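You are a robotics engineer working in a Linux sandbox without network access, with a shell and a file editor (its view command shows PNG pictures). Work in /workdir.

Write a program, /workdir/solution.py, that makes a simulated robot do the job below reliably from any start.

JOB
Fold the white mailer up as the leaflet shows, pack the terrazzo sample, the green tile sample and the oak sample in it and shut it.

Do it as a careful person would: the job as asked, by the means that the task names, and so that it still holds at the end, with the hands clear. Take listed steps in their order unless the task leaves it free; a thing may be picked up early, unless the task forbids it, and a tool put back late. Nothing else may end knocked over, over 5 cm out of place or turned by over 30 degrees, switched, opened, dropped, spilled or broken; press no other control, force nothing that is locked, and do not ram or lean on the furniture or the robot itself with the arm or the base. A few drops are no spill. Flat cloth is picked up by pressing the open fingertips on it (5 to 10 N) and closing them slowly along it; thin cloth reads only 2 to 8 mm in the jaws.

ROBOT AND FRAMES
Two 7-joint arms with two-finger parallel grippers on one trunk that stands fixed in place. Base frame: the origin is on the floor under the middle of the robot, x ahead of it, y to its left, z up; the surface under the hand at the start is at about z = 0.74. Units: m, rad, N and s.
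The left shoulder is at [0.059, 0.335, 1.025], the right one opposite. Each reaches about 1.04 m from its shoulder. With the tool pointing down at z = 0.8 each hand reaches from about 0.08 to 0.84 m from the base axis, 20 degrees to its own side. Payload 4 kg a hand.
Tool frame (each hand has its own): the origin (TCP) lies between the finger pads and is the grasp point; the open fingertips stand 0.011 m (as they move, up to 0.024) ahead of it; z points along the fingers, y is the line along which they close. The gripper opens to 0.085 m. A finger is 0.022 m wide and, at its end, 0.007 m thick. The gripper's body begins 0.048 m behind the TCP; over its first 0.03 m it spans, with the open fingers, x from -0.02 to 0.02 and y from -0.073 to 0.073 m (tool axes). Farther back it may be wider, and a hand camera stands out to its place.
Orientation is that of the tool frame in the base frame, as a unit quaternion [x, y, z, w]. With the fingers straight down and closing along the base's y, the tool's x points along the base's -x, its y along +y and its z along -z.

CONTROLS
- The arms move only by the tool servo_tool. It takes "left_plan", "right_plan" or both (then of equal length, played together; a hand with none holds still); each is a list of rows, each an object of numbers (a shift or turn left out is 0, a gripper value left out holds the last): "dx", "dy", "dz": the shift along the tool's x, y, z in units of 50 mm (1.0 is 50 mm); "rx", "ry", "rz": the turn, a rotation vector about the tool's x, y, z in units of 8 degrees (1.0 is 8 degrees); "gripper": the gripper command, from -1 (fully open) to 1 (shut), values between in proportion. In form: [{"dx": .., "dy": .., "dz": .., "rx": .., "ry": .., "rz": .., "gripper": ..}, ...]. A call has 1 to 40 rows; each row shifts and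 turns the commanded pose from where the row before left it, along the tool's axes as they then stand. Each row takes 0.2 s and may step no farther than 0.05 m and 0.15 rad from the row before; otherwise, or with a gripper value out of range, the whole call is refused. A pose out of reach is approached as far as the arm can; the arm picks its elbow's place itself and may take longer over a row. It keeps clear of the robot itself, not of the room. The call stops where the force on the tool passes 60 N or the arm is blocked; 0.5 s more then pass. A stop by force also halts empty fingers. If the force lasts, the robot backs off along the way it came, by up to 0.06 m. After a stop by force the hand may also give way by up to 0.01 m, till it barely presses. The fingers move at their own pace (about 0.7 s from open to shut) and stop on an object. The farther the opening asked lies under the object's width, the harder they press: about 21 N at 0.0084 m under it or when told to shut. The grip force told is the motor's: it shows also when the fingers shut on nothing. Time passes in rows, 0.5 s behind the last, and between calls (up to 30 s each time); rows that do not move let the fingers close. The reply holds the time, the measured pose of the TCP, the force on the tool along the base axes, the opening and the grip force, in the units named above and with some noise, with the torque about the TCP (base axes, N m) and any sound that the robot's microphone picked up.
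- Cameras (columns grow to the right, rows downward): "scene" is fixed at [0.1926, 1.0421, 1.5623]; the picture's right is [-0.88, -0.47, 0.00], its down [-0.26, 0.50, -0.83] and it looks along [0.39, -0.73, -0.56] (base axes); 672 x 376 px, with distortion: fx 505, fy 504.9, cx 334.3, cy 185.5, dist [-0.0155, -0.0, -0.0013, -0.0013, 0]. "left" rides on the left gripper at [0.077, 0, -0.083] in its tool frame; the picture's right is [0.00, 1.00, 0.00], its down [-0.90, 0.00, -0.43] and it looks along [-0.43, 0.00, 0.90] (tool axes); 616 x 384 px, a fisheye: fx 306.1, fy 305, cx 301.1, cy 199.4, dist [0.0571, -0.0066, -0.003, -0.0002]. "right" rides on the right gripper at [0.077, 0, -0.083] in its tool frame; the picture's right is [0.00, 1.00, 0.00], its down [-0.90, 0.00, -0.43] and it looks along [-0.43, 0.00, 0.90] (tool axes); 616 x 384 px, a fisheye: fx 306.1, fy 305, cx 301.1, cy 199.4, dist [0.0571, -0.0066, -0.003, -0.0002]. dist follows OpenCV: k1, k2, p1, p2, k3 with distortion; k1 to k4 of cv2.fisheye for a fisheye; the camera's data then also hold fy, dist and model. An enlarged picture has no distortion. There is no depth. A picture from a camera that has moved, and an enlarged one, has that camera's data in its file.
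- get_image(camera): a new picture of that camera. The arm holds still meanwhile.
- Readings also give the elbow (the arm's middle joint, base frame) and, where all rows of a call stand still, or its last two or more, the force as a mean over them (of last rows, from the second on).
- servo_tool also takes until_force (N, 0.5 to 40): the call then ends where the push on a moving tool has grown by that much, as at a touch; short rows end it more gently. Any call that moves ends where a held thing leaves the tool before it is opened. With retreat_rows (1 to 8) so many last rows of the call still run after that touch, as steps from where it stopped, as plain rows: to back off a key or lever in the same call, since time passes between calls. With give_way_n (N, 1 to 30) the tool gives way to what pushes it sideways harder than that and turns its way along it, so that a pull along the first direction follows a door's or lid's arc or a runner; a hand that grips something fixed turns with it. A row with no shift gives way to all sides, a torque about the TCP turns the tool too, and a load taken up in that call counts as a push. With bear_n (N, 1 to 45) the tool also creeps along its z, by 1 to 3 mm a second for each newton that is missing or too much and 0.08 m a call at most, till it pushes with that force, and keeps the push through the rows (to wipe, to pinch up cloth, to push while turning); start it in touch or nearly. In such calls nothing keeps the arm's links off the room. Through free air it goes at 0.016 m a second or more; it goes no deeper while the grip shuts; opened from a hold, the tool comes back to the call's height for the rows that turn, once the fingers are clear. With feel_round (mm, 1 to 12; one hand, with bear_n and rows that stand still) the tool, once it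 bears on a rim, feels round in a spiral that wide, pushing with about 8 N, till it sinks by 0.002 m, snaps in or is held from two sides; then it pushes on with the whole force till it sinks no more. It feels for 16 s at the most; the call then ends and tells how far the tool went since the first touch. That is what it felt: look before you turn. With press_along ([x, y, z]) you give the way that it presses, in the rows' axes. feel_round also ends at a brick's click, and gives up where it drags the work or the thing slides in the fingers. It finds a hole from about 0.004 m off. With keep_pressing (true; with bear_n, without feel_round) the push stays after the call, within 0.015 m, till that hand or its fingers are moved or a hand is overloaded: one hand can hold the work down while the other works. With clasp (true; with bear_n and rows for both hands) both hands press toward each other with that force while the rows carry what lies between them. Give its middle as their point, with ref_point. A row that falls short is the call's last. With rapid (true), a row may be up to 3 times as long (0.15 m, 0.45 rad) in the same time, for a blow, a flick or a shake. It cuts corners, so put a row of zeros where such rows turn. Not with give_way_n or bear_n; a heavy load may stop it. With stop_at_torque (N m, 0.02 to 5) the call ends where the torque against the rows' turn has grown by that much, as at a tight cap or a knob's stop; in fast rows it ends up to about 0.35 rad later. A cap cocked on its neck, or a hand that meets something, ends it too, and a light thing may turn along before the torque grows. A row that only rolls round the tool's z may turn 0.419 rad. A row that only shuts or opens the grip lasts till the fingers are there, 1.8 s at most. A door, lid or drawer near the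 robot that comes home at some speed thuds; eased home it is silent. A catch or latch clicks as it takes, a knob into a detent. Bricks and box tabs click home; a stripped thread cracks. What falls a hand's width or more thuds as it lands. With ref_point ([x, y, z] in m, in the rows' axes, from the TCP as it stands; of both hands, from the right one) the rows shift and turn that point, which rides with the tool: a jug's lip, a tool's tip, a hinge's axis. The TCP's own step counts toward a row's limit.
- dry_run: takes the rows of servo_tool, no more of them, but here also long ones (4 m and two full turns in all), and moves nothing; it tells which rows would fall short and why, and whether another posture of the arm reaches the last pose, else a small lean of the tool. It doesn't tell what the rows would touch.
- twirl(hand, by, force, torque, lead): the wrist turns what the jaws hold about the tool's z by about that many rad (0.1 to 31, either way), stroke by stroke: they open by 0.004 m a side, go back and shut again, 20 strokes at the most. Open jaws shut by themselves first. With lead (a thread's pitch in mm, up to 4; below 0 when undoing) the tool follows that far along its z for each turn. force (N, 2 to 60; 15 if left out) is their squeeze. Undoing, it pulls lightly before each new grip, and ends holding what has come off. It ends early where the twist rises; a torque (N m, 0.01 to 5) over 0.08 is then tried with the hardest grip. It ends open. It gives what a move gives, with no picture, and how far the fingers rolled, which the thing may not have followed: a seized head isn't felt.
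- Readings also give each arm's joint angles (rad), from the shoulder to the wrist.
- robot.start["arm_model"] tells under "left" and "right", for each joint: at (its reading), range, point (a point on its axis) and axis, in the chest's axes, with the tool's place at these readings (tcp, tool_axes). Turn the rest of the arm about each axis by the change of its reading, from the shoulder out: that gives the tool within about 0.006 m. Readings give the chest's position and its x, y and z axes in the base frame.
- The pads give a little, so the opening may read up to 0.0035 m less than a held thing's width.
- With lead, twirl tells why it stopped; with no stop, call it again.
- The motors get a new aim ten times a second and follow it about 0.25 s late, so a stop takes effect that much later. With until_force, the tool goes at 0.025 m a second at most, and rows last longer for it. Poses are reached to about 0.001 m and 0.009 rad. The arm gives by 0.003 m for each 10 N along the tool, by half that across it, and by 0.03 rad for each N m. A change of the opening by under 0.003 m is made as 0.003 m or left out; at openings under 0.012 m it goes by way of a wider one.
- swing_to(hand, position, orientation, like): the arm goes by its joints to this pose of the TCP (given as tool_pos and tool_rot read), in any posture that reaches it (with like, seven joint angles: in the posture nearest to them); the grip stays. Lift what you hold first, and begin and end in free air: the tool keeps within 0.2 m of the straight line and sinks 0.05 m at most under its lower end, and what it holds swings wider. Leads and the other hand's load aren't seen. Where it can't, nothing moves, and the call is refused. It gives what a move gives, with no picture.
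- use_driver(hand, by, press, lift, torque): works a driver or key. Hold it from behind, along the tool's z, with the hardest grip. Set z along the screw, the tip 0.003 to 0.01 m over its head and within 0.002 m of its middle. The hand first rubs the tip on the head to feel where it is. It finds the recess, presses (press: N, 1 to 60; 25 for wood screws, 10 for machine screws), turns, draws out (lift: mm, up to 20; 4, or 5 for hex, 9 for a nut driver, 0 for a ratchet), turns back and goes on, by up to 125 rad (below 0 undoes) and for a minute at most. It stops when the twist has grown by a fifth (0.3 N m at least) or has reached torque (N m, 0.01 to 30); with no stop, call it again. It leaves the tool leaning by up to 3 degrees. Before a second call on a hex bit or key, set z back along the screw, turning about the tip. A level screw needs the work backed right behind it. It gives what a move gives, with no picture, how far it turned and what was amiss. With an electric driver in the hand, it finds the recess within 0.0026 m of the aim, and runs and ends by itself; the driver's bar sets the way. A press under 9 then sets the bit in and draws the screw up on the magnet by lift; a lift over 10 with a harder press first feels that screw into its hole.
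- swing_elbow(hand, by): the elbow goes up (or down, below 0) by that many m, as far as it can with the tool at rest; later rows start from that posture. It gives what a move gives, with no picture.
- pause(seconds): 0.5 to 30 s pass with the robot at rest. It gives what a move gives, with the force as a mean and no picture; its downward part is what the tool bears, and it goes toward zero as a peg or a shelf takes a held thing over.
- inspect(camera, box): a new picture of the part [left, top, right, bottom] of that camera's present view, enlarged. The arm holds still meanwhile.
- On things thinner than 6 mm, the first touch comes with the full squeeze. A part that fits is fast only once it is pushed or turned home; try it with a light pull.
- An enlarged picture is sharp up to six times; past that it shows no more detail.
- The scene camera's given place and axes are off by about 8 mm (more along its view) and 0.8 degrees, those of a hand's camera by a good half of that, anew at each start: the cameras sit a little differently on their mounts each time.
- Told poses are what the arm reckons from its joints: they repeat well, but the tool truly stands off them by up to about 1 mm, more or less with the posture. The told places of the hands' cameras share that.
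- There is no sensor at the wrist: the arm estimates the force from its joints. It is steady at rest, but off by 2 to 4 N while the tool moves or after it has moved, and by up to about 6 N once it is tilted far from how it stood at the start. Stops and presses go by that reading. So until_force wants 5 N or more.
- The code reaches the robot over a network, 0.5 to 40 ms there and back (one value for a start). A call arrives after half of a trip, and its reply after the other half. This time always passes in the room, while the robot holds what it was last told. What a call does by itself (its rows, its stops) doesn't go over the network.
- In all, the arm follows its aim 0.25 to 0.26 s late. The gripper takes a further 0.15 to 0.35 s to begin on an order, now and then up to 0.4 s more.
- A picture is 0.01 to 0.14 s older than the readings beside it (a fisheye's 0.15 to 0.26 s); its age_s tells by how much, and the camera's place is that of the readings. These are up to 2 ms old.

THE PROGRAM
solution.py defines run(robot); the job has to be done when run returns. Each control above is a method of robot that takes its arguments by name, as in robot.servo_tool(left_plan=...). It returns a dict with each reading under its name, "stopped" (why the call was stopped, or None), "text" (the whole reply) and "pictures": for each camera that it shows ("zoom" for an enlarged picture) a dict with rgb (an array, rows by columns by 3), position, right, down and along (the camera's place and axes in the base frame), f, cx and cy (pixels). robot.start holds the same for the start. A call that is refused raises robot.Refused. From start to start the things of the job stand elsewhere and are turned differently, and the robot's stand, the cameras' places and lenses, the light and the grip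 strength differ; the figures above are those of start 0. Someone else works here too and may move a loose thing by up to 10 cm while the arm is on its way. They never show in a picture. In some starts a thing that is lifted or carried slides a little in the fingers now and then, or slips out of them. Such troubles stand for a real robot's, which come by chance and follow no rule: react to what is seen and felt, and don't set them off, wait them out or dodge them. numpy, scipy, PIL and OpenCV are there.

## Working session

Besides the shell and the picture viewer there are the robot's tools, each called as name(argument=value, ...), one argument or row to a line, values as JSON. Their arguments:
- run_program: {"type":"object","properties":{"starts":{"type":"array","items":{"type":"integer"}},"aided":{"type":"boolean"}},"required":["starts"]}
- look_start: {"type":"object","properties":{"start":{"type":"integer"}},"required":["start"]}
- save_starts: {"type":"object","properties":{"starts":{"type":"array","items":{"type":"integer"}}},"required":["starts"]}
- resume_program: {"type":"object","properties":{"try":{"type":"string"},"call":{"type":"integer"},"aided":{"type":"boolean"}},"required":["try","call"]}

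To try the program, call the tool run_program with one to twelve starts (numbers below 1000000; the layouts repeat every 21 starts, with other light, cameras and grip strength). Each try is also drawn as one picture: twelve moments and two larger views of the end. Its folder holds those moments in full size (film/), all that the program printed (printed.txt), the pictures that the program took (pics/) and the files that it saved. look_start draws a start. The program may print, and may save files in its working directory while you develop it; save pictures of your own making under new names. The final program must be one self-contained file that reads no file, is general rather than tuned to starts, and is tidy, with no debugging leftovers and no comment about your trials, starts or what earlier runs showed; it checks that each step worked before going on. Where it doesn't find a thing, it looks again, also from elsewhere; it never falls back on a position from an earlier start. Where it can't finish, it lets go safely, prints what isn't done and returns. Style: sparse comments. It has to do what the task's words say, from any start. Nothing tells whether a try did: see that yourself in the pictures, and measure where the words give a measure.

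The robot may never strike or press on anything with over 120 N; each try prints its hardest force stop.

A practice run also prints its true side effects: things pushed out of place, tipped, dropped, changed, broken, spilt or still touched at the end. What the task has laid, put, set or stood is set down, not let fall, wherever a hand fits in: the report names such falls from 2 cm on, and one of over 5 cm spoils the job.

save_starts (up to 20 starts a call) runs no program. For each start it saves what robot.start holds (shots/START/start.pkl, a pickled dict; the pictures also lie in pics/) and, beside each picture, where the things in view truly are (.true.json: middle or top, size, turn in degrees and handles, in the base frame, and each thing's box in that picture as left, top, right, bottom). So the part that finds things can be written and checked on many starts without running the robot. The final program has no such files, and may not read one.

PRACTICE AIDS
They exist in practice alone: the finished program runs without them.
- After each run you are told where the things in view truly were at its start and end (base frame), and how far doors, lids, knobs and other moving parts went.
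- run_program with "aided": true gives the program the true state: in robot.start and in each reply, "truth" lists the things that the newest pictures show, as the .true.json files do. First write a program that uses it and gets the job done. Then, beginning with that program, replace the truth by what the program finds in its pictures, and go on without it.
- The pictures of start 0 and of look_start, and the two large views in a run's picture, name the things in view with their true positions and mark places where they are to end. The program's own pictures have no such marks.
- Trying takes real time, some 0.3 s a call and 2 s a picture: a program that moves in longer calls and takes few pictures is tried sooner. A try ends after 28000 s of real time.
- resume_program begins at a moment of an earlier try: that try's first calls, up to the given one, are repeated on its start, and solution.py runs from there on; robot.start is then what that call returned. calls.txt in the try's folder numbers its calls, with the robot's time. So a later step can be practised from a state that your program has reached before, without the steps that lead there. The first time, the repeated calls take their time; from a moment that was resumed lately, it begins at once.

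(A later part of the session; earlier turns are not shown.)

```bash
cd /workdir; cat src/e_moves.py src/f_steps.py
```

```text
# ---------------------------------------------------------------- hands and eyes on the mailer

GIVE, SPLAY = 0.58, 0.14  # mm per N of push: the arm gives along it, and would slide away from its shoulder


def lowest(pose):
    return min((pose.p + pose.R @ vec(x, y, reach(pose.opening)))[2]
               for x in (-11, 11) for y in (-pose.opening / 2 - 5, pose.opening / 2 + 5))


def resting(x, y, R, opening, height=CARD):
    """The pose in which the fingertips just touch a level face."""
    pose = tip_at((x, y, height), R, opening)
    return pose.shifted(0, 0, height - lowest(pose))


def pressing(pose, side, force):
    """The aim (base frame) that makes a resting hand push straight down."""
    return pose.shifted(*(-force * (GIVE * EZ + SPLAY * lifted(unit(from_shoulder(pose.p, side))))))


def hooked(edge, outward, R, opening, finger, depth):
    """The pose in which a finger's inner face lies behind a panel's edge and overlaps it by depth."""
    steep = finger * R[:, 1] @ outward > 0
    return tip_at(edge + depth * (R[:, 2] if steep else -outward), R, opening, finger)


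AHEAD = Place(0, 0, -90, TABLE_Z)
LOOKING_BACK = tip_at((200, 600, 320), axes(-EZ, EY), 85)
OVERVIEWS = [tip_at((210, 490, 440), axes((0, .14, -1), -EY), 85),
             tip_at((340, 560, 380), axes((.1, .35, -1), -EY), 85),
             tip_at((150, 450, 380), axes((-.1, -.1, -1), -EY), 85)]
HOME = tip_at((200, -40, 210), axes(-EZ, -EY), 85)
LOOKS = [tip_at((230, 10, 240), axes((-sin(40), 0, -cos(40)), -EY), 85),
         tip_at((130, -30, 235), axes((-.25, .14, -1), -EY), 85)]
ON_FLAP = resting(200, 0, axes((-.2, 0, -1), -EY), 0)
ON_BASE = resting(20, 2, axes((-.05, .27, -1), -EY), 0)
ON_WALL = resting(87.5, -15, axes((-.3, 0, -1), -EY), 0, 72.3)
BACKSTOP = tip_at((25, 64, 35), axes((-.72, -.33, -.6), EY))


class Bench:
    """M is the mailer's place and angles are those of its creases, as last seen.

    changed holds the least, the likely and the greatest angle of each crease that was worked since then.
    Poses on the mailer are given for the right hand, in the mailer's frame.
    """

    def __init__(self, robot):
        self.rig = Rig(robot)
        self.eyes = Eyes(self.rig)
        self.M, self.angles, self.changed = None, dict.fromkeys(list(PANELS)[1:], 0), {}

    def shape(self):
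        return Shape(self.M, self.angles)

    def placed(self, side, pose):
        return self.M(pose.mirrored(side))

    def go(self, side, *poses, **options):
        self.rig.go(side, *[self.placed(side, pose) for pose in poses], **options)

    def hover(self, side, *poses, **options):
        """Goes through free air to where a fine move begins."""
        self.go(side, *poses, **options)
        self.rig.settle(side)

    def both(self, *poses, **options):
        self.rig.move({side: [self.placed(side, pose) for pose in poses] for side in HAND}, **options)

    def views_from(self, place, *poses, sides=HAND):
        views = []
        for pose in poses:
            with suppress(Trouble):
                self.rig.move({side: [place(pose.mirrored(side))] for side in sides})
            views += self.eyes.views(sides)
        return views

    def look(self, sides=HAND):
        """Finds the mailer's place and angles anew, and brings the hands home."""
        self.withdraw(list(filter(self.rig.wrist_flipped, sides)))
        ranges = {name: (angle - 12, angle + 12) for name in ('front', 'back') for angle in [self.angles[name]]
                  if angle > 30 and not self.shape().latched(1)}
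        if self.angles['back'] > 30:
            ranges['lid'] = self.angles['lid'] - 15, self.angles['lid'] + 15
        ranges.update({name: (low, high) for name, (low, _, high) in self.changed.items()})
        guess = self.shape().bent({name: likely for name, (_, likely, _) in self.changed.items()})
        views = []
        for shift in (0, 0, 0), (50, -20, 100):
            views += self.views_from(self.M, *[pose.shifted(*shift) for pose in LOOKS], sides=sides)
            shape, match = find(views, guess, ranges)
            if match > .2:
                self.M, self.angles, self.changed = shape.place, shape.angles, {}
                self.record('look %.2f' % match, views, guess=guess, ranges=ranges)  #dev
                with suppress(Trouble):
                    self.rig.move({side: [self.placed(side, HOME)] for side in sides})
                return
        self.record('lost %.2f' % match, views, guess=guess, ranges=ranges)  #dev
        raise Trouble('the mailer was not found')

    def confirm(self, views):
        """Checks that the mailer is still where it was seen."""
        seen, match = find(views, self.shape(), {})
        self.record('confirm %.2f %.0f %.1f' % (match, seen.support(views), seen.place.distance(self.M)), views)  #dev
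        if match > .3 and not seen.place.near(self.M, 12, 6):
            raise Trouble('the mailer has moved')

    def withdraw(self, sides=HAND):
        """Lets go of whatever the hands hold or touch, and lifts them clear."""
        ways = {}
        for side in sides:
            self.rig.settle(side)
            free = self.rig.pose(side)
            free = free.opened(min(free.opening + 25, 85))
            back = free.backed(70)
            out = from_shoulder(back.p, side)
            inward = -unit(out) * max(np.linalg.norm(out) - 600, 0)
            ways[side] = [free] * 5, [back], [back.shifted(*inward, max(TABLE_Z + 340 - back.tip()[2], 0))]
        for leg in range(3):
            for side in sides:
                with suppress(Trouble):
                    self.rig.go(side, *ways[side][leg], pace=15)
        for side in sides:
            self.rig.swing(side, AHEAD(OVERVIEWS[0].mirrored(side)))

    def press(self, side, pose, force, above=130):
        self.go(side, pose.backed(above) if above > 5 else pose.shifted(0, 0, above))
        self.rig.approach({side: self.placed(side, pose.shifted(0, 0, min(above, 5)))})
        self.rig.settle(side)
        self.rig.go(side, pressing(self.placed(side, pose), side, force), pace=5)

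    def release(self, side, pose):
        self.go(side, pose.shifted(0, 0, 4), pace=6)
        self.go(side, pose.backed(130), HOME)

    @contextmanager
    def holding(self, side, pose, force):
        self.press(side, pose, force)
        self.confirm(self.eyes.views([-side]))
        yield
        self.release(side, pose)

    @contextmanager
    def backing(self):
        """The left hand stands behind the box."""
        way = [HOME, BACKSTOP.shifted(170, 30, 110), BACKSTOP.shifted(90, 30, 20), BACKSTOP.shifted(0, 12, 0)]
        self.hover(-1, *way)
        self.go(-1, BACKSTOP, pace=4)
        yield
        self.go(-1, *way[::-1])

    def pinch(self, *sides):
        self.rig.move({side: [self.rig.aim[side].opened(0)] * 6 for side in sides})
        if not all(self.rig.holds(side, CARD / 2) for side in sides):
            raise Trouble('the fingers missed the card')


# ---------------------------------------------------------------- folding

EARS = {-1: 'front ear', 1: 'back ear'}
LATCHED = {'outer': 90, 'top': 92, 'inner': 88, 'front ear': 90, 'back ear': 90}
WINGS_IN = {('wing', side): (-25, 85, 110) for side in HAND}
ASTRIDE = axes((0, sin(24), -cos(24)), -EY)


class Folder(Bench):
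    """The folds. Card springs back, so each is taken well past its angle and held there for a while."""

    def raise_front(self, failures):
        R, start = axes((-.3, sin(25), -cos(25)), -EX), max(self.angles['front'] - 5, 0)

        def at(a, out=0):
            outward = vec(0, -cos(a), sin(a))
            return hooked(on_panel('front', {'front': a}, 55, -120.3) + out * outward, outward, R, 40, -1, 12)

        with self.holding(-1, resting(20, 30, axes((-.2, 0, -1), EY), 0), 30):
            self.go(1, at(start, 8).shifted(0, 0, 100))
            self.rig.approach({1: self.M(at(start, 8))})
            self.changed = {'front': (0, 85, 110), **{('front ear', side): (-40, -15, 20) for side in HAND}}
            self.go(1, *[at(a, -4) for a in sweep(start, max(start, 30), 10)], pace=5)
            self.go(1, *[at(a) for a in sweep(max(start, 40), 152, 7)], pace=8)
            self.note('front')  #dev
            self.rig.pause(8 + 6 * failures)
            self.go(1, *[at(a) for a in sweep(145, 75, 10)], at(72).shifted(0, 0, 70), HOME, pace=20)

    def lift_back(self, preload):
        """Starts the back wall's fold by friction on the slanted edge of a wing."""
        n, start = unit((20.5, 59.5, 0)), max(self.angles['back'] - 3, 0)
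        R = axes(-EZ * cos(6) - n * sin(6), np.cross(n, EZ))

        def at(a, out):
            edge = on_panel('back', {'back': a}, *(vec(105, 205.1, 0) + out * n)[:2])
            return tip_at(edge + min(out, 0) * .22 * EZ, R, 85, np.sign(R[:, 1] @ n))

        self.hover(1, at(start, 7).shifted(-60, -60, 70), at(start, 7).shifted(0, 0, 25), at(start, 7).shifted(0, 0, 6))
        self.changed = {'back': (0, 45, 75)}
        self.go(1, at(start, 7), at(start, -preload), pace=3)
        self.go(1, *[at(a, np.interp(a, [36, 65], [-preload, -2])) for a in sweep(start + 3, 108, 3)], pace=10)
        self.note('108')  #dev
        self.rig.pause(3)
        self.go(1, *[at(a, -2) for a in sweep(100, 40, 10)], at(36, 25), at(36, 25).shifted(30, 0, 80))

    @staticmethod
    def behind_wing(a, out=0):
        R, outward = axes((-.25, -.15, -1), EX), vec(0, cos(a), sin(a))
        edge = on_panel('back', {'back': a}, np.interp(a, [105, 135], [103, 94]), 210) + out * outward
        return hooked(edge, outward, R, 85, np.sign(R[1, 1]), np.interp(a, [40, 105, 145], [25, 16, 56]))

    def raise_back(self, failures):
        on_base, at = resting(20, -23, axes((0, .2, -1), -EY), 0), self.behind_wing
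        self.press(-1, on_base, 35)
        self.confirm(self.eyes.views([1]))
        for preload in 7, 9, 11:
            if self.angles['back'] < 22:
                self.lift_back(preload)
                self.look([1])
        if self.angles['back'] < 22:
            raise Trouble('the back wall did not lift')
        # The holding hand stays just over the card, or the lid's weight would tip the blank over.
        self.go(-1, on_base.shifted(0, 0, 3), pace=5)
        self.press(-1, ON_FLAP, 40, 3)
        start = self.angles['back'] - 10
        self.hover(1, at(start, 20).shifted(20, -60, 110), at(start, 20).shifted(0, 0, 50), at(start, 14))
        self.changed = {'back': (0, 80, 110)}
        self.go(1, *[at(a) for a in sweep(start, 150, 5)], pace=15)
        self.note('back')  #dev
        self.rig.pause(8 + 6 * failures)
        self.go(1, *[at(a) for a in sweep(145, 65, 8)], at(62).shifted(100, 0, 0), HOME, pace=25)
        self.release(-1, ON_FLAP)

    def open_ears(self, side):
        return [end for end, ear in EARS.items() if self.angles[ear, side] < 72]

    def fold_ears(self, side, failures):
        """The push is low, or it would tip the wall inward and jam the ear on the base."""
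        R = axes((-sin(52), 0, -cos(52)), -EY)
        with self.holding(-side, ON_FLAP, 40):
            for end in self.open_ears(side):
                start, *way = (tip_at((x, end * y, 11.5), R) for x, y in (
                    (128, 90), (128, 66), (124, 48), (112, 33), (97, 24), (80, 21), (66, 22.5)))
                self.hover(side, start.shifted(55, 0, 45), start.shifted(10, 0, 8))
                self.changed[EARS[end], side] = -30, 87, 120
                self.go(side, start, *way, pace=6)
                self.note('ear')  #dev
                self.rig.pause(8 + 6 * failures)
                self.go(side, way[-2], way[-3].shifted(10, 0, 0), way[-3].shifted(70, 0, 45), pace=12)
            self.go(side, HOME)

    def curl_side(self, side, preload):
        """Bends the inner wall up by friction on its edge, so that a finger fits under it."""
        def at(a, out):
            lean = np.interp(a, [15, 60], [4, 25])
            R = axes((-sin(lean), 0, -cos(lean)), -EY)
            return tip_at((169.1 + (67.4 + out) * cos(a), -25, (67.4 + out) * sin(a) - .7), R, 60, np.sign(R[0, 1]))

        start = max(self.angles['inner', side] - 6, 0)
        self.hover(side, at(start, 9).shifted(0, 0, 60), at(start, 9).shifted(0, 0, 6))
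        self.changed = {('inner', side): (0, 30, 70)}
        self.go(side, at(start, 9), at(start, -preload), pace=3)
        self.note('preload')  #dev
        self.go(side, *[at(a, np.interp(a, [20, 50], [-preload, -4])) for a in [2, 4, 7, *sweep(11, 68, 4)] if a > start],
                pace=10)
        self.note('curled')  #dev
        self.rig.pause(2)
        self.go(side, *[at(a, -3) for a in sweep(62, 34, 7)], at(30, 25), at(30, 25).shifted(0, 0, 80))

    def curled(self, side):
        return on_panel(('inner', side), self.angles, side * 236.5, 0)[2] > 22

    def hook_side(self, side):
        R = axes((-sin(42), 0, -cos(42)), -EY)
        outer, top, inner = (self.angles[part, side] for part in ('outer', 'top', 'inner'))

        def at(a, out=0):
            angles = {('outer', 1): a, ('top', 1): top, ('inner', 1): inner}
            outward = vec(cos(a + top + inner), 0, sin(a + top + inner))
            edge = on_panel(('inner', 1), angles, 236.5 + out, -20)
            return hooked(edge, outward, R, 48, np.sign(R[0, 1]), np.interp(a - outer, [0, 20], [16, 24]))

        self.hover(side, at(outer, 25).shifted(0, 0, 50), at(outer, 25).shifted(0, 0, -9))
        self.go(side, at(outer, 3))
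        self.changed = {('outer', side): (0, 40, 80), ('inner', side): (0, 30, 70)}
        self.note('hook')  #dev
        self.go(side, *[at(a, -2 * (a < 32)) for a in sweep(outer, 96, 4)], pace=10)
        self.note('side')  #dev
        self.rig.pause(3)
        self.go(side, *[at(a) for a in sweep(90, 35, 10)], at(28, 45), at(28, 45).shifted(20, 0, 60), HOME)

    def raised(self, side):
        return self.angles['outer', side] > 28

    def raise_side(self, side, failures):
        with self.holding(-side, ON_BASE, 25):
            for preload in 5, 6, 7:
                if not self.curled(side):
                    self.curl_side(side, preload)
                    self.look([side])
            if self.curled(side):
                self.hook_side(side)

    def straighten_walls(self, more):
        before, at = tip_at((30, -90, 50), axes((0, .3, -1), -EY)), self.behind_wing
        self.hover(1, before.shifted(0, 0, 60), before)
        self.go(1, before.shifted(0, 28 + more, 0), pace=5)
        self.go(1, before, before.shifted(0, 0, 100))
        self.hover(1, at(60, 30).shifted(0, -100, 80), at(60, 30).shifted(0, 0, 50), at(60, 30))
        self.go(1, *[at(a) for a in sweep(60, 98 + more, 5)], pace=15)
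        self.go(1, *[at(a) for a in sweep(95, 75, 5)], at(72, 40), HOME, pace=20)

    def roll_side(self, side):
        """Rolls the inner wall over the ears, and ends with the fingers astride both walls."""
        def at(x, z, opening=60):
            return tip_at((x, 18, z), ASTRIDE, opening, -np.sign(ASTRIDE[0, 1]))

        def leaning(a):
            Q, crease, pose = turn(EY, 90 - a), vec(SIDE_X, 0, CARD / 2), at(44, 62, 56)
            return Pose(crease + Q @ (pose.p - crease), Q @ pose.R, pose.opening)

        outer, top, inner = (self.angles[part, side] for part in ('outer', 'top', 'inner'))
        self.changed = {('outer', side): (0, outer, 95), ('top', side): (0, top, 70), ('inner', side): (0, inner, 120)}
        if top + inner < 80:
            self.hover(side, at(235, 190), at(235, 64))
            self.go(side, at(200, 59), at(160, 82), at(125, 102), at(100, 112), pace=10)
            if not self.rig.bears(-side):
                raise Trouble('the mailer slid from under the holding hand')
            self.go(side, at(75, 112), at(55, 99), at(46, 82), at(44, 66, 55), pace=10)
        else:
            self.hover(side, leaning(outer - 5).backed(70))
            self.go(side, *[leaning(a) for a in sweep(outer - 5, 90, 5)], pace=8)
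        self.go(side, at(47, 52, 52), at(52, 40, 46), pace=6)
        self.go(side, *[tip_at((96 - w / 2, 18, np.interp(w, [12, 43], [26, 39])), ASTRIDE, w)
                        for w in sweep(43, 13.5, 3.2)], pace=3)
        self.changed = {('outer', side): (20, 70, 95), ('top', side): (35, 50, 70), ('inner', side): (60, 80, 120)}

    def seat_tab(self, side):
        """The palm pushes the tab into its slot, and a click tells. A hard pinch would brake it."""
        def at(z, opening, x=90.0):
            return tip_at((x, 18, z), ASTRIDE, opening)

        clicks = self.rig.clicks
        for opening in 8.5, 7, 9.2, 5:
            self.go(side, at(17, self.rig.aim[side].opening), *[at(17, 13.5)] * 4, pace=4)
            self.go(side, *[at(17, opening)] * 7)
            x = side * self.M.local(self.rig.pose(side).tip())[0]
            with suppress(Trouble):
                for force in 32, 40, 47:
                    if self.rig.clicks == clicks:
                        self.rig.go(side, pressing(self.placed(side, at(12, opening, x)), side, force), pace=3)
                        self.note('o%.1f F%d g%.0f' % (opening, force, self.rig.read(side, 'grip_force')))  #dev
            if self.rig.clicks > clicks:
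                break
        self.rig.go(side, *[self.rig.aim[side].opened(13.5)] * 12)
        self.note('loose')  #dev
        self.go(side, at(14, 13.5, x), *[at(14, 40, x)] * 4, pace=5)
        self.go(side, at(150, 40, x).shifted(0, -30, 0), HOME)
        return self.rig.clicks > clicks

    def latch_side(self, side, failures):
        first = not self.shape().latched(-side)
        if not self.raised(side):
            self.raise_side(side, failures)
            self.look()
        with self.holding(-side, *((ON_FLAP, 40) if first else (ON_WALL, 15))):
            if first:
                self.straighten_walls(3 * failures)
                self.note('straight')  #dev
            self.roll_side(side)
            if self.seat_tab(side):
                self.angles.update({(part, side): angle for part, angle in LATCHED.items()}, front=89, back=89)
                self.changed = {}

    def bend_by_tuck(self, side, point, R, gape, lid, tuck, dwell):
        """Takes the tuck flap from its side, turns it and the lid to these angles and lets them spring back."""
        def at(angles, opening):
            angles = {**self.angles, 'lid': angles[0], 'tuck': angles[1]}
            return riding(tip_at((*point, CARD / 2), R, opening), 'tuck', angles)

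        start, end = vec(self.angles['lid'], self.angles['tuck']), vec(lid, tuck)
        rest = start + .62 * (end - start - np.clip(end - start, -12, 12))
        self.hover(side, at(start, gape).backed(70))
        self.go(side, at(start, gape), pace=15)
        self.pinch(side)
        self.go(side, *[at(angles, 0) for angles in np.linspace(start, end, 20)], pace=10)
        self.note('bent')  #dev
        self.rig.pause(dwell)
        self.go(side, *[at(angles, 0) for angles in np.linspace(end, rest, 10)], pace=10)
        self.go(side, *[at(rest, 30)] * 4, at(rest, 30).backed(70), HOME)

    def lay_lid_back(self, failures):
        """An upright lid is in the way of the hands, and its wing in that of the second side wall."""
        with self.holding(1, ON_WALL, 15):
            self.changed = {'lid': (-45, -20, 15)}
            self.bend_by_tuck(-1, (52, 250), axes((-cos(20), -sin(20), 0), EY), 60, -45 - 5 * failures, 0, 4)

    def wings_in(self):
        return self.angles['lid'] > 15 and all(self.angles['wing', side] > 77 for side in HAND)

    def fold_wings(self, failures):
        """Folds both wings in and carries the lid forward by them, till the side walls hold them."""
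        def at(lid, wing, opening=0, out=0):
            pose = tip_at((117 + out, 183 + out / 5, CARD / 2), axes((-sin(8), -cos(8), 0), -EX), opening)
            return riding(pose, ('wing', 1), {'back': self.angles['back'], 'lid': lid, ('wing', 1): wing})

        def each(path, **options):
            self.rig.move({side: [self.placed(side, pose) for pose in path(self.angles['wing', side])]
                           for side in HAND}, **options)

        lid, low = self.angles['lid'], 50 + failures
        each(lambda wing: [at(lid, wing, 40, 75 * cos(wing)).backed(70 * sin(wing))], pace=20)
        self.rig.settle(*HAND)
        each(lambda wing: [at(lid, wing, 40)], pace=20)
        self.changed = {'lid': (-30, 25, 70), **WINGS_IN}
        self.pinch(*HAND)
        each(lambda wing: [at(lid * (1 - t), wing + (94 - wing) * t) for t in np.linspace(0, 1, 17)], pace=10)
        self.note('wings')  #dev
        self.both(*[at(a, np.interp(a, [20, 40], [94, 91])) for a in sweep(0, low, 3)], pace=10)
        self.note('lowered')  #dev
        self.rig.pause(8 + 6 * failures)
        self.both(*[at(a, 91) for a in sweep(low, 38, 3)], *[at(38, 90, 16)] * 4)
        self.both(at(38, 90, 16).backed(40), pace=10)
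        self.both(at(38, 90, 16).backed(40).shifted(60, 0, 50))
        self.withdraw()

    @staticmethod
    def on_corner(lid, tuck, clear=0):
        """One finger lies on the tuck flap, the other is clear of the lid by that many degrees."""
        angles = {'back': 90, 'lid': lid, 'tuck': tuck}
        p = on_panel('tuck', angles, 15, 260)
        q = min((on_panel('lid', angles, 15, y) for y in range(130, 220)), key=lambda q: abs(np.linalg.norm(q - p) - 46))
        R = turn(EX, clear) @ axes(np.cross(q - p, EX), -EX)
        return tip_at(p, R, 46, -np.sign(R[1, 1]))

    @staticmethod
    def on_lid(a, lean=0, opening=70):
        R = axes((0, sin(lean), -cos(lean)), -EX)
        return tip_at(on_panel('lid', {'back': 90, 'lid': a}, 15, 171), R, opening, np.sign(R[1, 1]))

    def feed_tuck(self, bend):
        """Squeezes the tuck flap toward the lid and lowers both till it is behind the front wall."""
        at, lid, tuck = self.on_corner, self.angles['back'] + self.angles['lid'] - 90, self.angles['tuck']
        self.hover(1, at(lid, tuck, 12).backed(70), at(lid, tuck, 12).backed(15))
        self.go(1, *[at(lid + (46 - lid) * t, tuck + (bend - tuck) * t, 12 - 12 * t ** 3) for t in np.linspace(0, 1, 16)],
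                pace=4)
        self.note('squeezed')  #dev
        self.go(1, *[at(a, np.interp(a, [54, 65], [bend, 122])) for a in sweep(46, 65, 2)], pace=4)
        self.note('entered')  #dev
        lean = np.degrees(np.arcsin(at(65, 122).R[1, 2]))
        self.go(1, *[self.on_lid(65 + 10 * t, lean * (1 - t), 46 + 24 * t) for t in np.linspace(0, 1, 8)], pace=4)
        self.note('opened')  #dev

    def fold_tuck(self):
        """Also opens the lid again where the flap has missed the box."""
        with self.backing():
            self.changed = {'lid': (-20, 28, 70), 'tuck': (0, 49, 90), **WINGS_IN}
            self.bend_by_tuck(1, (58, 265), axes(-EX, -EY), 26 if self.angles['lid'] > 48 else 60,
                              min(self.angles['lid'], 28), 92, 8)

    def shut_lid(self, failures):
        tucked = self.angles['lid'] > 56 and self.angles['tuck'] > 80 and self.wings_in()
        if self.angles['lid'] <= 48 and not self.wings_in():
            self.fold_wings(failures)
            self.look()
        if not tucked and (self.angles['tuck'] < 38 or self.angles['lid'] > 48):
            self.fold_tuck()
            self.look()
        if not tucked and (self.angles['tuck'] < 30 or self.angles['lid'] > 53 or not self.wings_in()):
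            raise Trouble('the flaps are not ready to go in')
        with self.backing():
            self.changed = {'lid': (0, 91, 100), 'tuck': (30, 89, 110), **WINGS_IN}
            if tucked:
                self.hover(1, self.on_lid(60).shifted(0, 0, 60))
            else:
                self.feed_tuck(126 + 3 * failures)
            self.go(1, *[self.on_lid(a) for a in sweep(75, 97 + failures, 3)], pace=4)
            self.note('pressed')  #dev
            self.rig.pause(10)
            self.go(1, self.on_lid(90).shifted(0, 0, 30), pace=5)
            self.go(1, HOME)
```

```bash
cd /workdir; cat src/g_job.py; cat dev/dev.py dev/common.py dev/x0.py
```

```text
# ---------------------------------------------------------------- the job

PROBE = tip_at((0, 0, 0), axes(-EZ, -EY))


def over_box(x, y, z, opening=0):
    return tip_at((x, y, z), axes(-EZ, -EX), opening)


class Job(Folder):
    """goal is the mailer's place for the work. samples holds the places of those that are not packed yet."""

    def __init__(self, robot):
        super().__init__(robot)
        self.edge, self.goal, self.samples = None, None, dict.fromkeys(SAMPLES)

    def flat(self):
        return self.angles['front'] < 15

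    def in_place(self):
        return self.M.near(self.goal, *((10, 3) if self.flat() else (45, 12)))

    def first_look(self):
        """The mailer is to lie square to the table's edge, with its front wall over it."""
        for side in HAND:
            self.rig.swing(side, AHEAD(OVERVIEWS[0].mirrored(side)))
        for pose in OVERVIEWS:
            views = self.views_from(AHEAD, LOOKING_BACK, pose)
            self.edge = table_edge(views)
            if self.edge and self.eyes.blank(views, calibrate=True):
                self.goal = Place(np.clip(480, self.edge + 62, self.edge + 85), 0, -90, TABLE_Z)
                self.record('first', views)  #dev
                return
        self.record('lost', views)  #dev
        raise Trouble("the blank or the table's edge was not found")

    def survey(self):
        """A sample that shows in none of the views may be covered; it is then sought where it last lay."""
        views = []
        for pose in OVERVIEWS:
            views += self.views_from(AHEAD, pose)
            mailer = self.eyes.blank(views) if self.flat() else self.shape()
            if not mailer:
                continue
            self.M, found = mailer.place, []
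            for name, size in SAMPLES.items():
                place = name in self.samples and self.eyes.sample(name, views, mailer.polygons() + found)
                if place:
                    self.samples[name] = place
                    found.append(place.world(oblong(*size)))
            self.record('survey', views)  #dev
            if len(found) == len(self.samples):
                return
        if not mailer or not all(self.samples.values()):
            self.record('lost', views)  #dev
            raise Trouble('the blank or a sample was not found')

    def calibrate(self):
        close_by = tip_at((140, 90, 190), axes(-EZ, EY), 85), LOOKS[1].shifted(0, 0, -40), LOOKS[0]
        views = self.views_from(self.M, *close_by)
        blank = self.eyes.blank(views, calibrate=True)
        self.M = blank.place if blank else self.M
        self.record('calibrated', views)  #dev
        return blank and self.in_place()

    def drag(self, ways, check):
        """Presses the fingertips on a thing and takes it along, if they do find it there."""
        def over(pose, up):
            return pose.backed(up * .7).shifted(0, 0, up * .3)

        self.rig.move({side: [over(way[0], 220), over(way[0], 100)] for side, way in ways.items()})
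        self.rig.approach({side: over(way[0], 6) for side, way in ways.items()}, slack=14)
        self.rig.move({side: [pressing(way[0], side, 14)] for side, way in ways.items()}, pace=4)
        self.feel('pressed')  #dev
        if not all(map(self.rig.bears, ways)):
            raise Trouble('the fingertips felt nothing')
        check()
        self.rig.move({side: [pressing(pose, side, 14) for pose in way] for side, way in ways.items()}, pace=12)
        self.feel('dragged')  #dev
        self.rig.move({side: [way[-1].shifted(0, 0, 5), over(way[-1], 220)] for side, way in ways.items()})

    def along(self, points, height, side):
        """Fingertip poses on a level face; the hand leans where it would not reach upright."""
        far = max(from_shoulder(points, side), key=np.linalg.norm)
        lean = np.degrees(np.arcsin(np.clip((np.linalg.norm(far) - 660) / 325, 0, .62)))
        R = axes(lifted(unit(far)) * sin(lean) - EZ * cos(lean), EX if self.flat() else -side * EY)
        return [resting(*point[:2], R, 0, TABLE_Z + height) for point in points]

    def slide(self, stroke):
        if self.flat():
            across = turn(EZ, -90 - stroke[0].toward(stroke[-1], .5).yaw) @ (100 * EX)
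            ways = {side: self.along([place.world(MIDDLE * EY + side * across) for place in stroke], CARD, side)
                    for side in HAND}
        else:
            ways = {side: [place(hold.mirrored(side)) for place in stroke] for side in HAND for hold in
                    [ON_WALL if self.shape().latched(side) else ON_BASE if self.curled(side) else ON_FLAP]}
        self.drag(ways, lambda: self.confirm(self.eyes.views()))
        self.M = stroke[-1]

    def next_move(self):
        """The next slide or drag toward a good layout, or None."""
        mailer = self.shape()
        if self.in_place():
            swept, names = [], [name for name in self.samples if not lies_well(name, self.samples, mailer)]
            if not names:
                return None
        else:
            strokes, swept, names = plan_slide(mailer, self.goal, self.samples)
            if not names:
                return lambda: self.slide(strokes[0])
        name, goal = plan_drag(names, self.samples, self.goal if swept else self.M, mailer.polygons(), swept, self.edge)
        start, side = self.samples[name].o, side_of(self.samples[name].o)
        print('drag', name, start, goal.o)  #dev
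        return lambda: self.drag({side: self.along([start, goal.o], SAMPLES[name][2], side)}, lambda: None)

    def arrange(self):
        """Brings the mailer to its place, and the samples out of the way but within reach."""
        for _ in range(20):
            self.survey()
            move = self.next_move()
            if move:
                self.attempt(move)
                if not self.flat():
                    self.look()
            elif not self.flat() or self.calibrate():
                self.both(HOME)
                return
        raise Trouble('the mailer and the samples could not be laid out')

    def attempt(self, action):
        try:
            action()
        except Trouble as trouble:
            print(f'Backing off: {trouble}.')
            self.withdraw()

    def achieve(self, action, done, tries=4):
        """Repeats an action, which is told how often it has failed, till it is seen to have worked."""
        for failures in range(tries):
            if self.samples and (failures or not self.in_place()):
                self.arrange()
            self.attempt(lambda: action(failures))
            self.look()
            if done():
                return
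            print('NOT DONE', failures)  #dev
        raise Trouble(f'{tries} tries did not work')

    def stack(self):
        return CARD + sum(size[2] for name, size in SAMPLES.items() if name not in self.samples)

    def take(self, name, side):
        place, width, mailer = self.samples[name], SAMPLES[name][1], self.shape()
        grip = grip_on(name, place, mailer).opened(85)
        lean = turn(np.cross(lifted(from_shoulder(grip.p, side)), EZ), 13)
        self.rig.go(side, tip_at(grip.tip() + 240 * EZ, lean @ grip.R, 85), grip.shifted(0, 0, 80))
        views = self.eyes.views([side])
        seen = self.eyes.sample(name, views, mailer.polygons()) or place
        self.record('hover', views)  #dev
        if not seen.near(place, 15, 15, 180):
            raise Trouble(f'the {name} sample has moved')
        grip = grip_on(name, seen, mailer).opened(width + 26)
        self.rig.go(side, grip.shifted(0, 0, 30), pace=15)
        self.rig.approach({side: grip}, slack=2)
        grip = grip.opened(width - 9)
        self.rig.go(side, *[grip] * 6)
        print('grip', self.rig.pose(side).opening, self.rig.read(side, 'grip_force'))  #dev
        if not self.rig.holds(side, 3) or self.rig.holds(side, 15):
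            raise Trouble(f'the fingers missed the {name} sample')
        return grip

    def put_in(self, name, side):
        """Carries a sample round the lid, low over the table, and sets it on the stack."""
        grip, width, low = self.take(name, side), SAMPLES[name][1], max(25, self.stack() + 7)

        def at(x, z, opening=width - 9):
            return self.placed(side, over_box(x, -4, z, width).opened(opening))

        outward = side * max(300 - side * self.M.local(grip.p)[0], 0) * self.M.R @ EX
        way = [grip, grip.shifted(0, 0, 30), grip.shifted(*outward).shifted(0, 0, 30), at(300, 36)]
        try:
            self.rig.go(side, *way, pace=20, carrying=True)
            self.confirm(self.eyes.views([-side]))
            way += at(220, 90), at(0, 90)
            self.rig.go(side, *way[-2:], pace=20, carrying=True)
            self.rig.approach({side: at(0, low)}, slack=10, carrying=True)
        except Trouble:
            x = side * self.M.local(self.rig.pose(side).p)[0]
            print('slip at', x, self.rig.pose(side).opening)  #dev
            if self.rig.holds(side, 3):
                self.rig.go(side, *reversed(way if x < 20 else way[:-1]), pace=15, carrying=True)
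            elif x < 150:
                self.lay_flat(name, side)
            raise
        self.note('down')  #dev
        self.lift_out(side, width)

    def lay_flat(self, name, side):
        """A sample that leans on a wall from inside is laid down. If it leans from outside, the box is drawn away."""
        width, low = SAMPLES[name][1], max(25, self.stack() + 4)

        def at(x, z, opening=width - 9):
            return self.placed(side, over_box(x, -2, z, width).opened(opening))

        self.withdraw([side])
        self.look()
        self.rig.go(side, at(60, 160, 69), at(60, 105, 69))
        self.rig.approach({side: at(60, 48, 69)}, slack=60)
        self.rig.go(side, *[self.rig.aim[side].opened(width - 9)] * 6)
        self.note('regrip')  #dev
        if self.rig.holds(side, 3):
            self.rig.go(side, at(56, 52), at(-8, 52), at(-4, 44), at(8, max(low, 33)), at(14, low), pace=4)
            self.note('laid')  #dev
        self.lift_out(side, width)
        if not self.stack_grew(name):
            self.go(-side, over_box(55, -4, 160), over_box(55, -4, 58))
            self.go(-side, over_box(165, -4, 58), over_box(150, -4, 58), over_box(150, -4, 160), pace=8)
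            self.M = self.M.moved(-side * 90, 0)

    def lift_out(self, side, width):
        free = self.rig.aim[side].opened(width + 7)
        self.rig.go(side, *[free] * 4)
        self.rig.go(side, free.shifted(0, 0, 100), pace=10)
        self.go(side, HOME)

    def stack_grew(self, name):
        """Feels whether the sample's top is where it should be."""
        self.go(1, PROBE.shifted(0, -4, 130), PROBE.shifted(0, -4, 80))
        self.rig.approach({1: self.M(PROBE.shifted(0, -4, self.stack()))}, slack=80)
        top = self.M.local(self.rig.pose(1).tip())[2]
        self.feel('stack %.1f' % top)  #dev
        self.go(1, PROBE.shifted(0, -4, 130), HOME)
        return abs(top - self.stack() - SAMPLES[name][2]) < 5

    def pack(self, name):
        self.arrange()
        self.achieve(lambda _: self.put_in(name, side_of(self.samples[name].o)), lambda: self.stack_grew(name), tries=6)
        del self.samples[name]

    def steps(self):
        """What is to be done, in the leaflet's order."""
        def step(action, done, *sides):
            return lambda: self.achieve(lambda failures: action(*sides, failures), lambda: done(*sides))

        yield 'find the blank', self.first_look
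        yield 'make room', self.arrange
        yield 'raise the front wall', step(self.raise_front, lambda: self.angles['front'] > 70)
        yield 'raise the back wall', step(self.raise_back, lambda: self.angles['back'] > 68)
        for side, hand in HAND.items():
            yield f'fold the {hand} ears in', step(self.fold_ears, lambda side: not self.open_ears(side), side)
        for side, hand in HAND.items():
            yield f'raise the {hand} wall', step(self.raise_side, self.raised, side)
            yield f'latch the {hand} wall', step(self.latch_side, lambda side: self.shape().latched(side), side)
            if side > 0:
                yield 'lay the lid back', step(self.lay_lid_back, lambda: self.angles['lid'] < -12)
        for name in SAMPLES:
            yield f'pack the {name} sample', lambda name=name: self.pack(name)
        yield 'fold the wings in', step(self.fold_wings, self.wings_in)
        yield 'shut the lid', step(self.shut_lid, lambda: self.angles['lid'] > 83)


def run(robot):
    job = Job(robot)
    steps = list(job.steps())
    for index, (_, step) in enumerate(steps):
        print('==', _)  #dev
        try:
            step()
        except (Trouble, robot.Refused) as trouble:
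            print(f'Stopped: {trouble}. Not done:', ', '.join(task for task, _ in steps[index:]))
            with suppress(robot.Refused):
                job.withdraw()
            return
    print('The mailer is folded, packed and shut.')

# ================= dev harness
import builtins, pickle, traceback
_log=open('log.txt','w')
def print(*a):
    _log.write(' '.join(map(str,a))+'\n'); _log.flush()
np.set_printoptions(precision=1,suppress=True,linewidth=200)
TRUTH={}; NCALL=[0]; LOOKLOG=[]
_call=Rig.call
def call(self,name,**a):
    r=_call(self,name,**a); NCALL[0]+=1
    if name=='get_image':
        for k in (r.get('truth') or []): TRUTH[k['name'].replace('white mailer ','')]=k
    elif name=='servo_tool': TRUTH['stale']=1
    bad=[l for l in r['text'].split('\n') if 'out of reach' in l or 'sound' in l or 'hear' in l or 'click' in l]
    if r['stopped'] or bad: print('   !! call',NCALL[0]+CALL0,name,r['stopped'],bad)
    return r
Rig.call=call
_vinit=View.__init__
def vinit(self,picture,side,mount):
    _vinit(self,picture,side,mount); self.call=NCALL[0]+CALL0
    self.meta={k:v for k,v in picture.items() if k!='rgb'}; self.png=cv2.imencode('.png',picture['rgb'])[1]
View.__init__=vinit
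_vs=Eyes.views; LASTV=[0]
def vs(self,*a,**k):
    if LASTV[0]<0 or NCALL[0]-LASTV[0]>2: TRUTH.clear()
    r=_vs(self,*a,**k); LASTV[0]=NCALL[0]; return r
Eyes.views=vs
TN={'front wall':'front','back wall':'back','lid':'lid','tuck flap':'tuck'}
for s,h in HAND.items():
    for a,b in (('front ear','front ear'),('back ear','back ear'),('lid wing','wing'),('outer wall','outer'),('wall top','top'),('inner wall','inner')): TN[h+' '+a]=(b,s)
PIV={'back wall':(0,51.6),'front wall':(0,-51.6),'left outer wall':(-93.3,0),'right outer wall':(93.3,0)}
def nm(n): return n if isinstance(n,str) else {'front ear':'fe','back ear':'be'}.get(n[0],n[0][0])+'RL'[n[1]<0]
KNOWN={}
def true_state():
    T=TRUTH; P=[]; Q=[]; m=T.get('white mailer')
    if m: P.append((0,0)); Q.append(m['centre'][:2])
    for k,v in PIV.items():
        if k in T: P.append(v); Q.append(T[k]['pivot'][:2])
    KNOWN.update({TN[k]:v['now'] for k,v in T.items() if k in TN})
    if len(P)<2-bool(m): return None,dict(KNOWN)
    P=np.array(P,float); Q=np.array(Q)*1000; p=P-P.mean(0); q=Q-Q.mean(0)
    a=np.degrees(np.arctan2((p[:,0]*q[:,1]-p[:,1]*q[:,0]).sum(),(p*q).sum()))
    if m: a=m['yaw']+(np.clip(wrap(a-m['yaw']),-.45,.45) if len(P)>2 else 0)
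    t=Q.mean(0)-turn(EZ,a)[:2,:2]@P.mean(0)
    return Place(t[0],t[1],a,740),dict(KNOWN)
def angs(A):
    o=[]
    for k in ('front','back','lid','tuck'):
        if abs(A.get(k,0))>=1: o.append('%s=%.0f'%(k[0] if k in('front','back') else k,A[k]))
    for k,t in (('front ear','fe'),('back ear','be'),('outer','o'),('top','t'),('inner','i'),('wing','w')):
        if max(abs(A.get((k,s),0)) for s in HAND)>=1: o.append('%s=%.0f/%.0f'%(t,A.get((k,1),0),A.get((k,-1),0)))
    return ' '.join(o)
def pl(M): return M and '(%.1f %.1f %.1f)'%(M.x,M.y,M.yaw)
def feel(self,tag):
    rig=self.rig; M=self.M
    print('#%d %.0fs'%(NCALL[0]+CALL0,rig.state['time_s']),tag,*['| %s %s o%.0f F%s j%s'%(HAND[s][0],M.local(rig.pose(s).tip()),rig.pose(s).opening,(M.R.T@rig.force(s)).round().astype(int),np.degrees(rig.read(s,'joint angles')[4:]).round().astype(int)) for s in HAND])
def note(self,tag):
    feel(self,tag)
    if NOTECAMS and self.rig.robot.start.get('truth') is not None:
        TRUTH.clear()
        for c in NOTECAMS: self.rig.picture(c)
        M,A=true_state(); print('      T',pl(M),' '.join('%s=%.0f'%(nm(TN[k]),v['now']) for k,v in TRUTH.items() if k in TN and abs(v['now']-self.angles[TN[k]])>3),'tilt',TRUTH.get('white mailer',{}).get('tilt'))
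def record(self,tag,views,guess=None,ranges=None):
    M,A=true_state(); S={k:(v['centre'],v['yaw'],v['tilt']) for k,v in TRUTH.items() if 'sample' in k}
    F={TN[k]:v['now'] for k,v in TRUTH.items() if k in TN}; E=self.M
    err=M and E and np.array([E.x-M.x,E.y-M.y,wrap(E.yaw-M.yaw)])
    print('#%d %.0fs'%(NCALL[0]+CALL0,self.rig.state['time_s']),tag.upper(),pl(E),'err',err,angs(self.angles),'| true:',' '.join('%s=%.0f'%(nm(k),v) for k,v in F.items() if abs(v-self.angles[k])>4),*(['%s%s'%(k[0],np.r_[np.array(v[0])*1000,v[1:]].round().astype(int)) for k,v in S.items()] if tag in('survey','hover','held') or self.angles['lid']<-5 else []))
    if tag in('calibrated',): print('   mounts',self.eyes.mounts,'edge',self.edge)
    LASTV[0]=-1
    with open('looks.pkl','ab') as f:
        pickle.dump(dict(tag=tag,call=NCALL[0]+CALL0,views=[(v.side,v.meta,v.png) for v in views],est=self.M and (self.M.x,self.M.y,self.M.yaw),angles=dict(self.angles),
            true=M and (M.x,M.y,M.yaw),true_angles=A,seen=list(TRUTH),samples=S,mounts={s:m.copy() for s,m in self.eyes.mounts.items()},white=dict(self.eyes.white),edge=self.edge,
            places={k:p and (p.x,p.y,p.yaw) for k,p in self.samples.items()},guess=guess and ((guess.place.x,guess.place.y,guess.place.yaw),guess.angles),ranges=ranges),f)
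def restore(robot):
    J=Job(robot); S=STATE; J.M=Place(*S['est'],740); J.angles.update(S['angles']); J.edge=S['edge']
    J.eyes.mounts={s:np.array(v) for s,v in S['mounts'].items()}; J.eyes.white={s:np.float32(v) for s,v in S['white'].items()}
    J.samples={k:v and Place(*v,740) for k,v in S['places'].items()}
    J.goal=Place(np.clip(480,J.edge+62,J.edge+85),0,-90,740)
    return J
def carry_on(robot,first):
    J=restore(robot); J.look(); S=list(J.steps()); Job.steps=lambda s:S[[n for n,_ in S].index(first):]
    globals()['Job']=lambda r:J; _run(robot)
NOTECAMS=('scene',)
Job.note=note; Job.feel=feel; Job.record=record
_run=run
def run(robot):
    try: main(robot)
    except Exception: print(traceback.format_exc())
def main(robot): _run(robot)
```

```bash
cd /workdir; dev/b x0.py 0; cp -r src tmp/src_066
```

```text
(no output)
```

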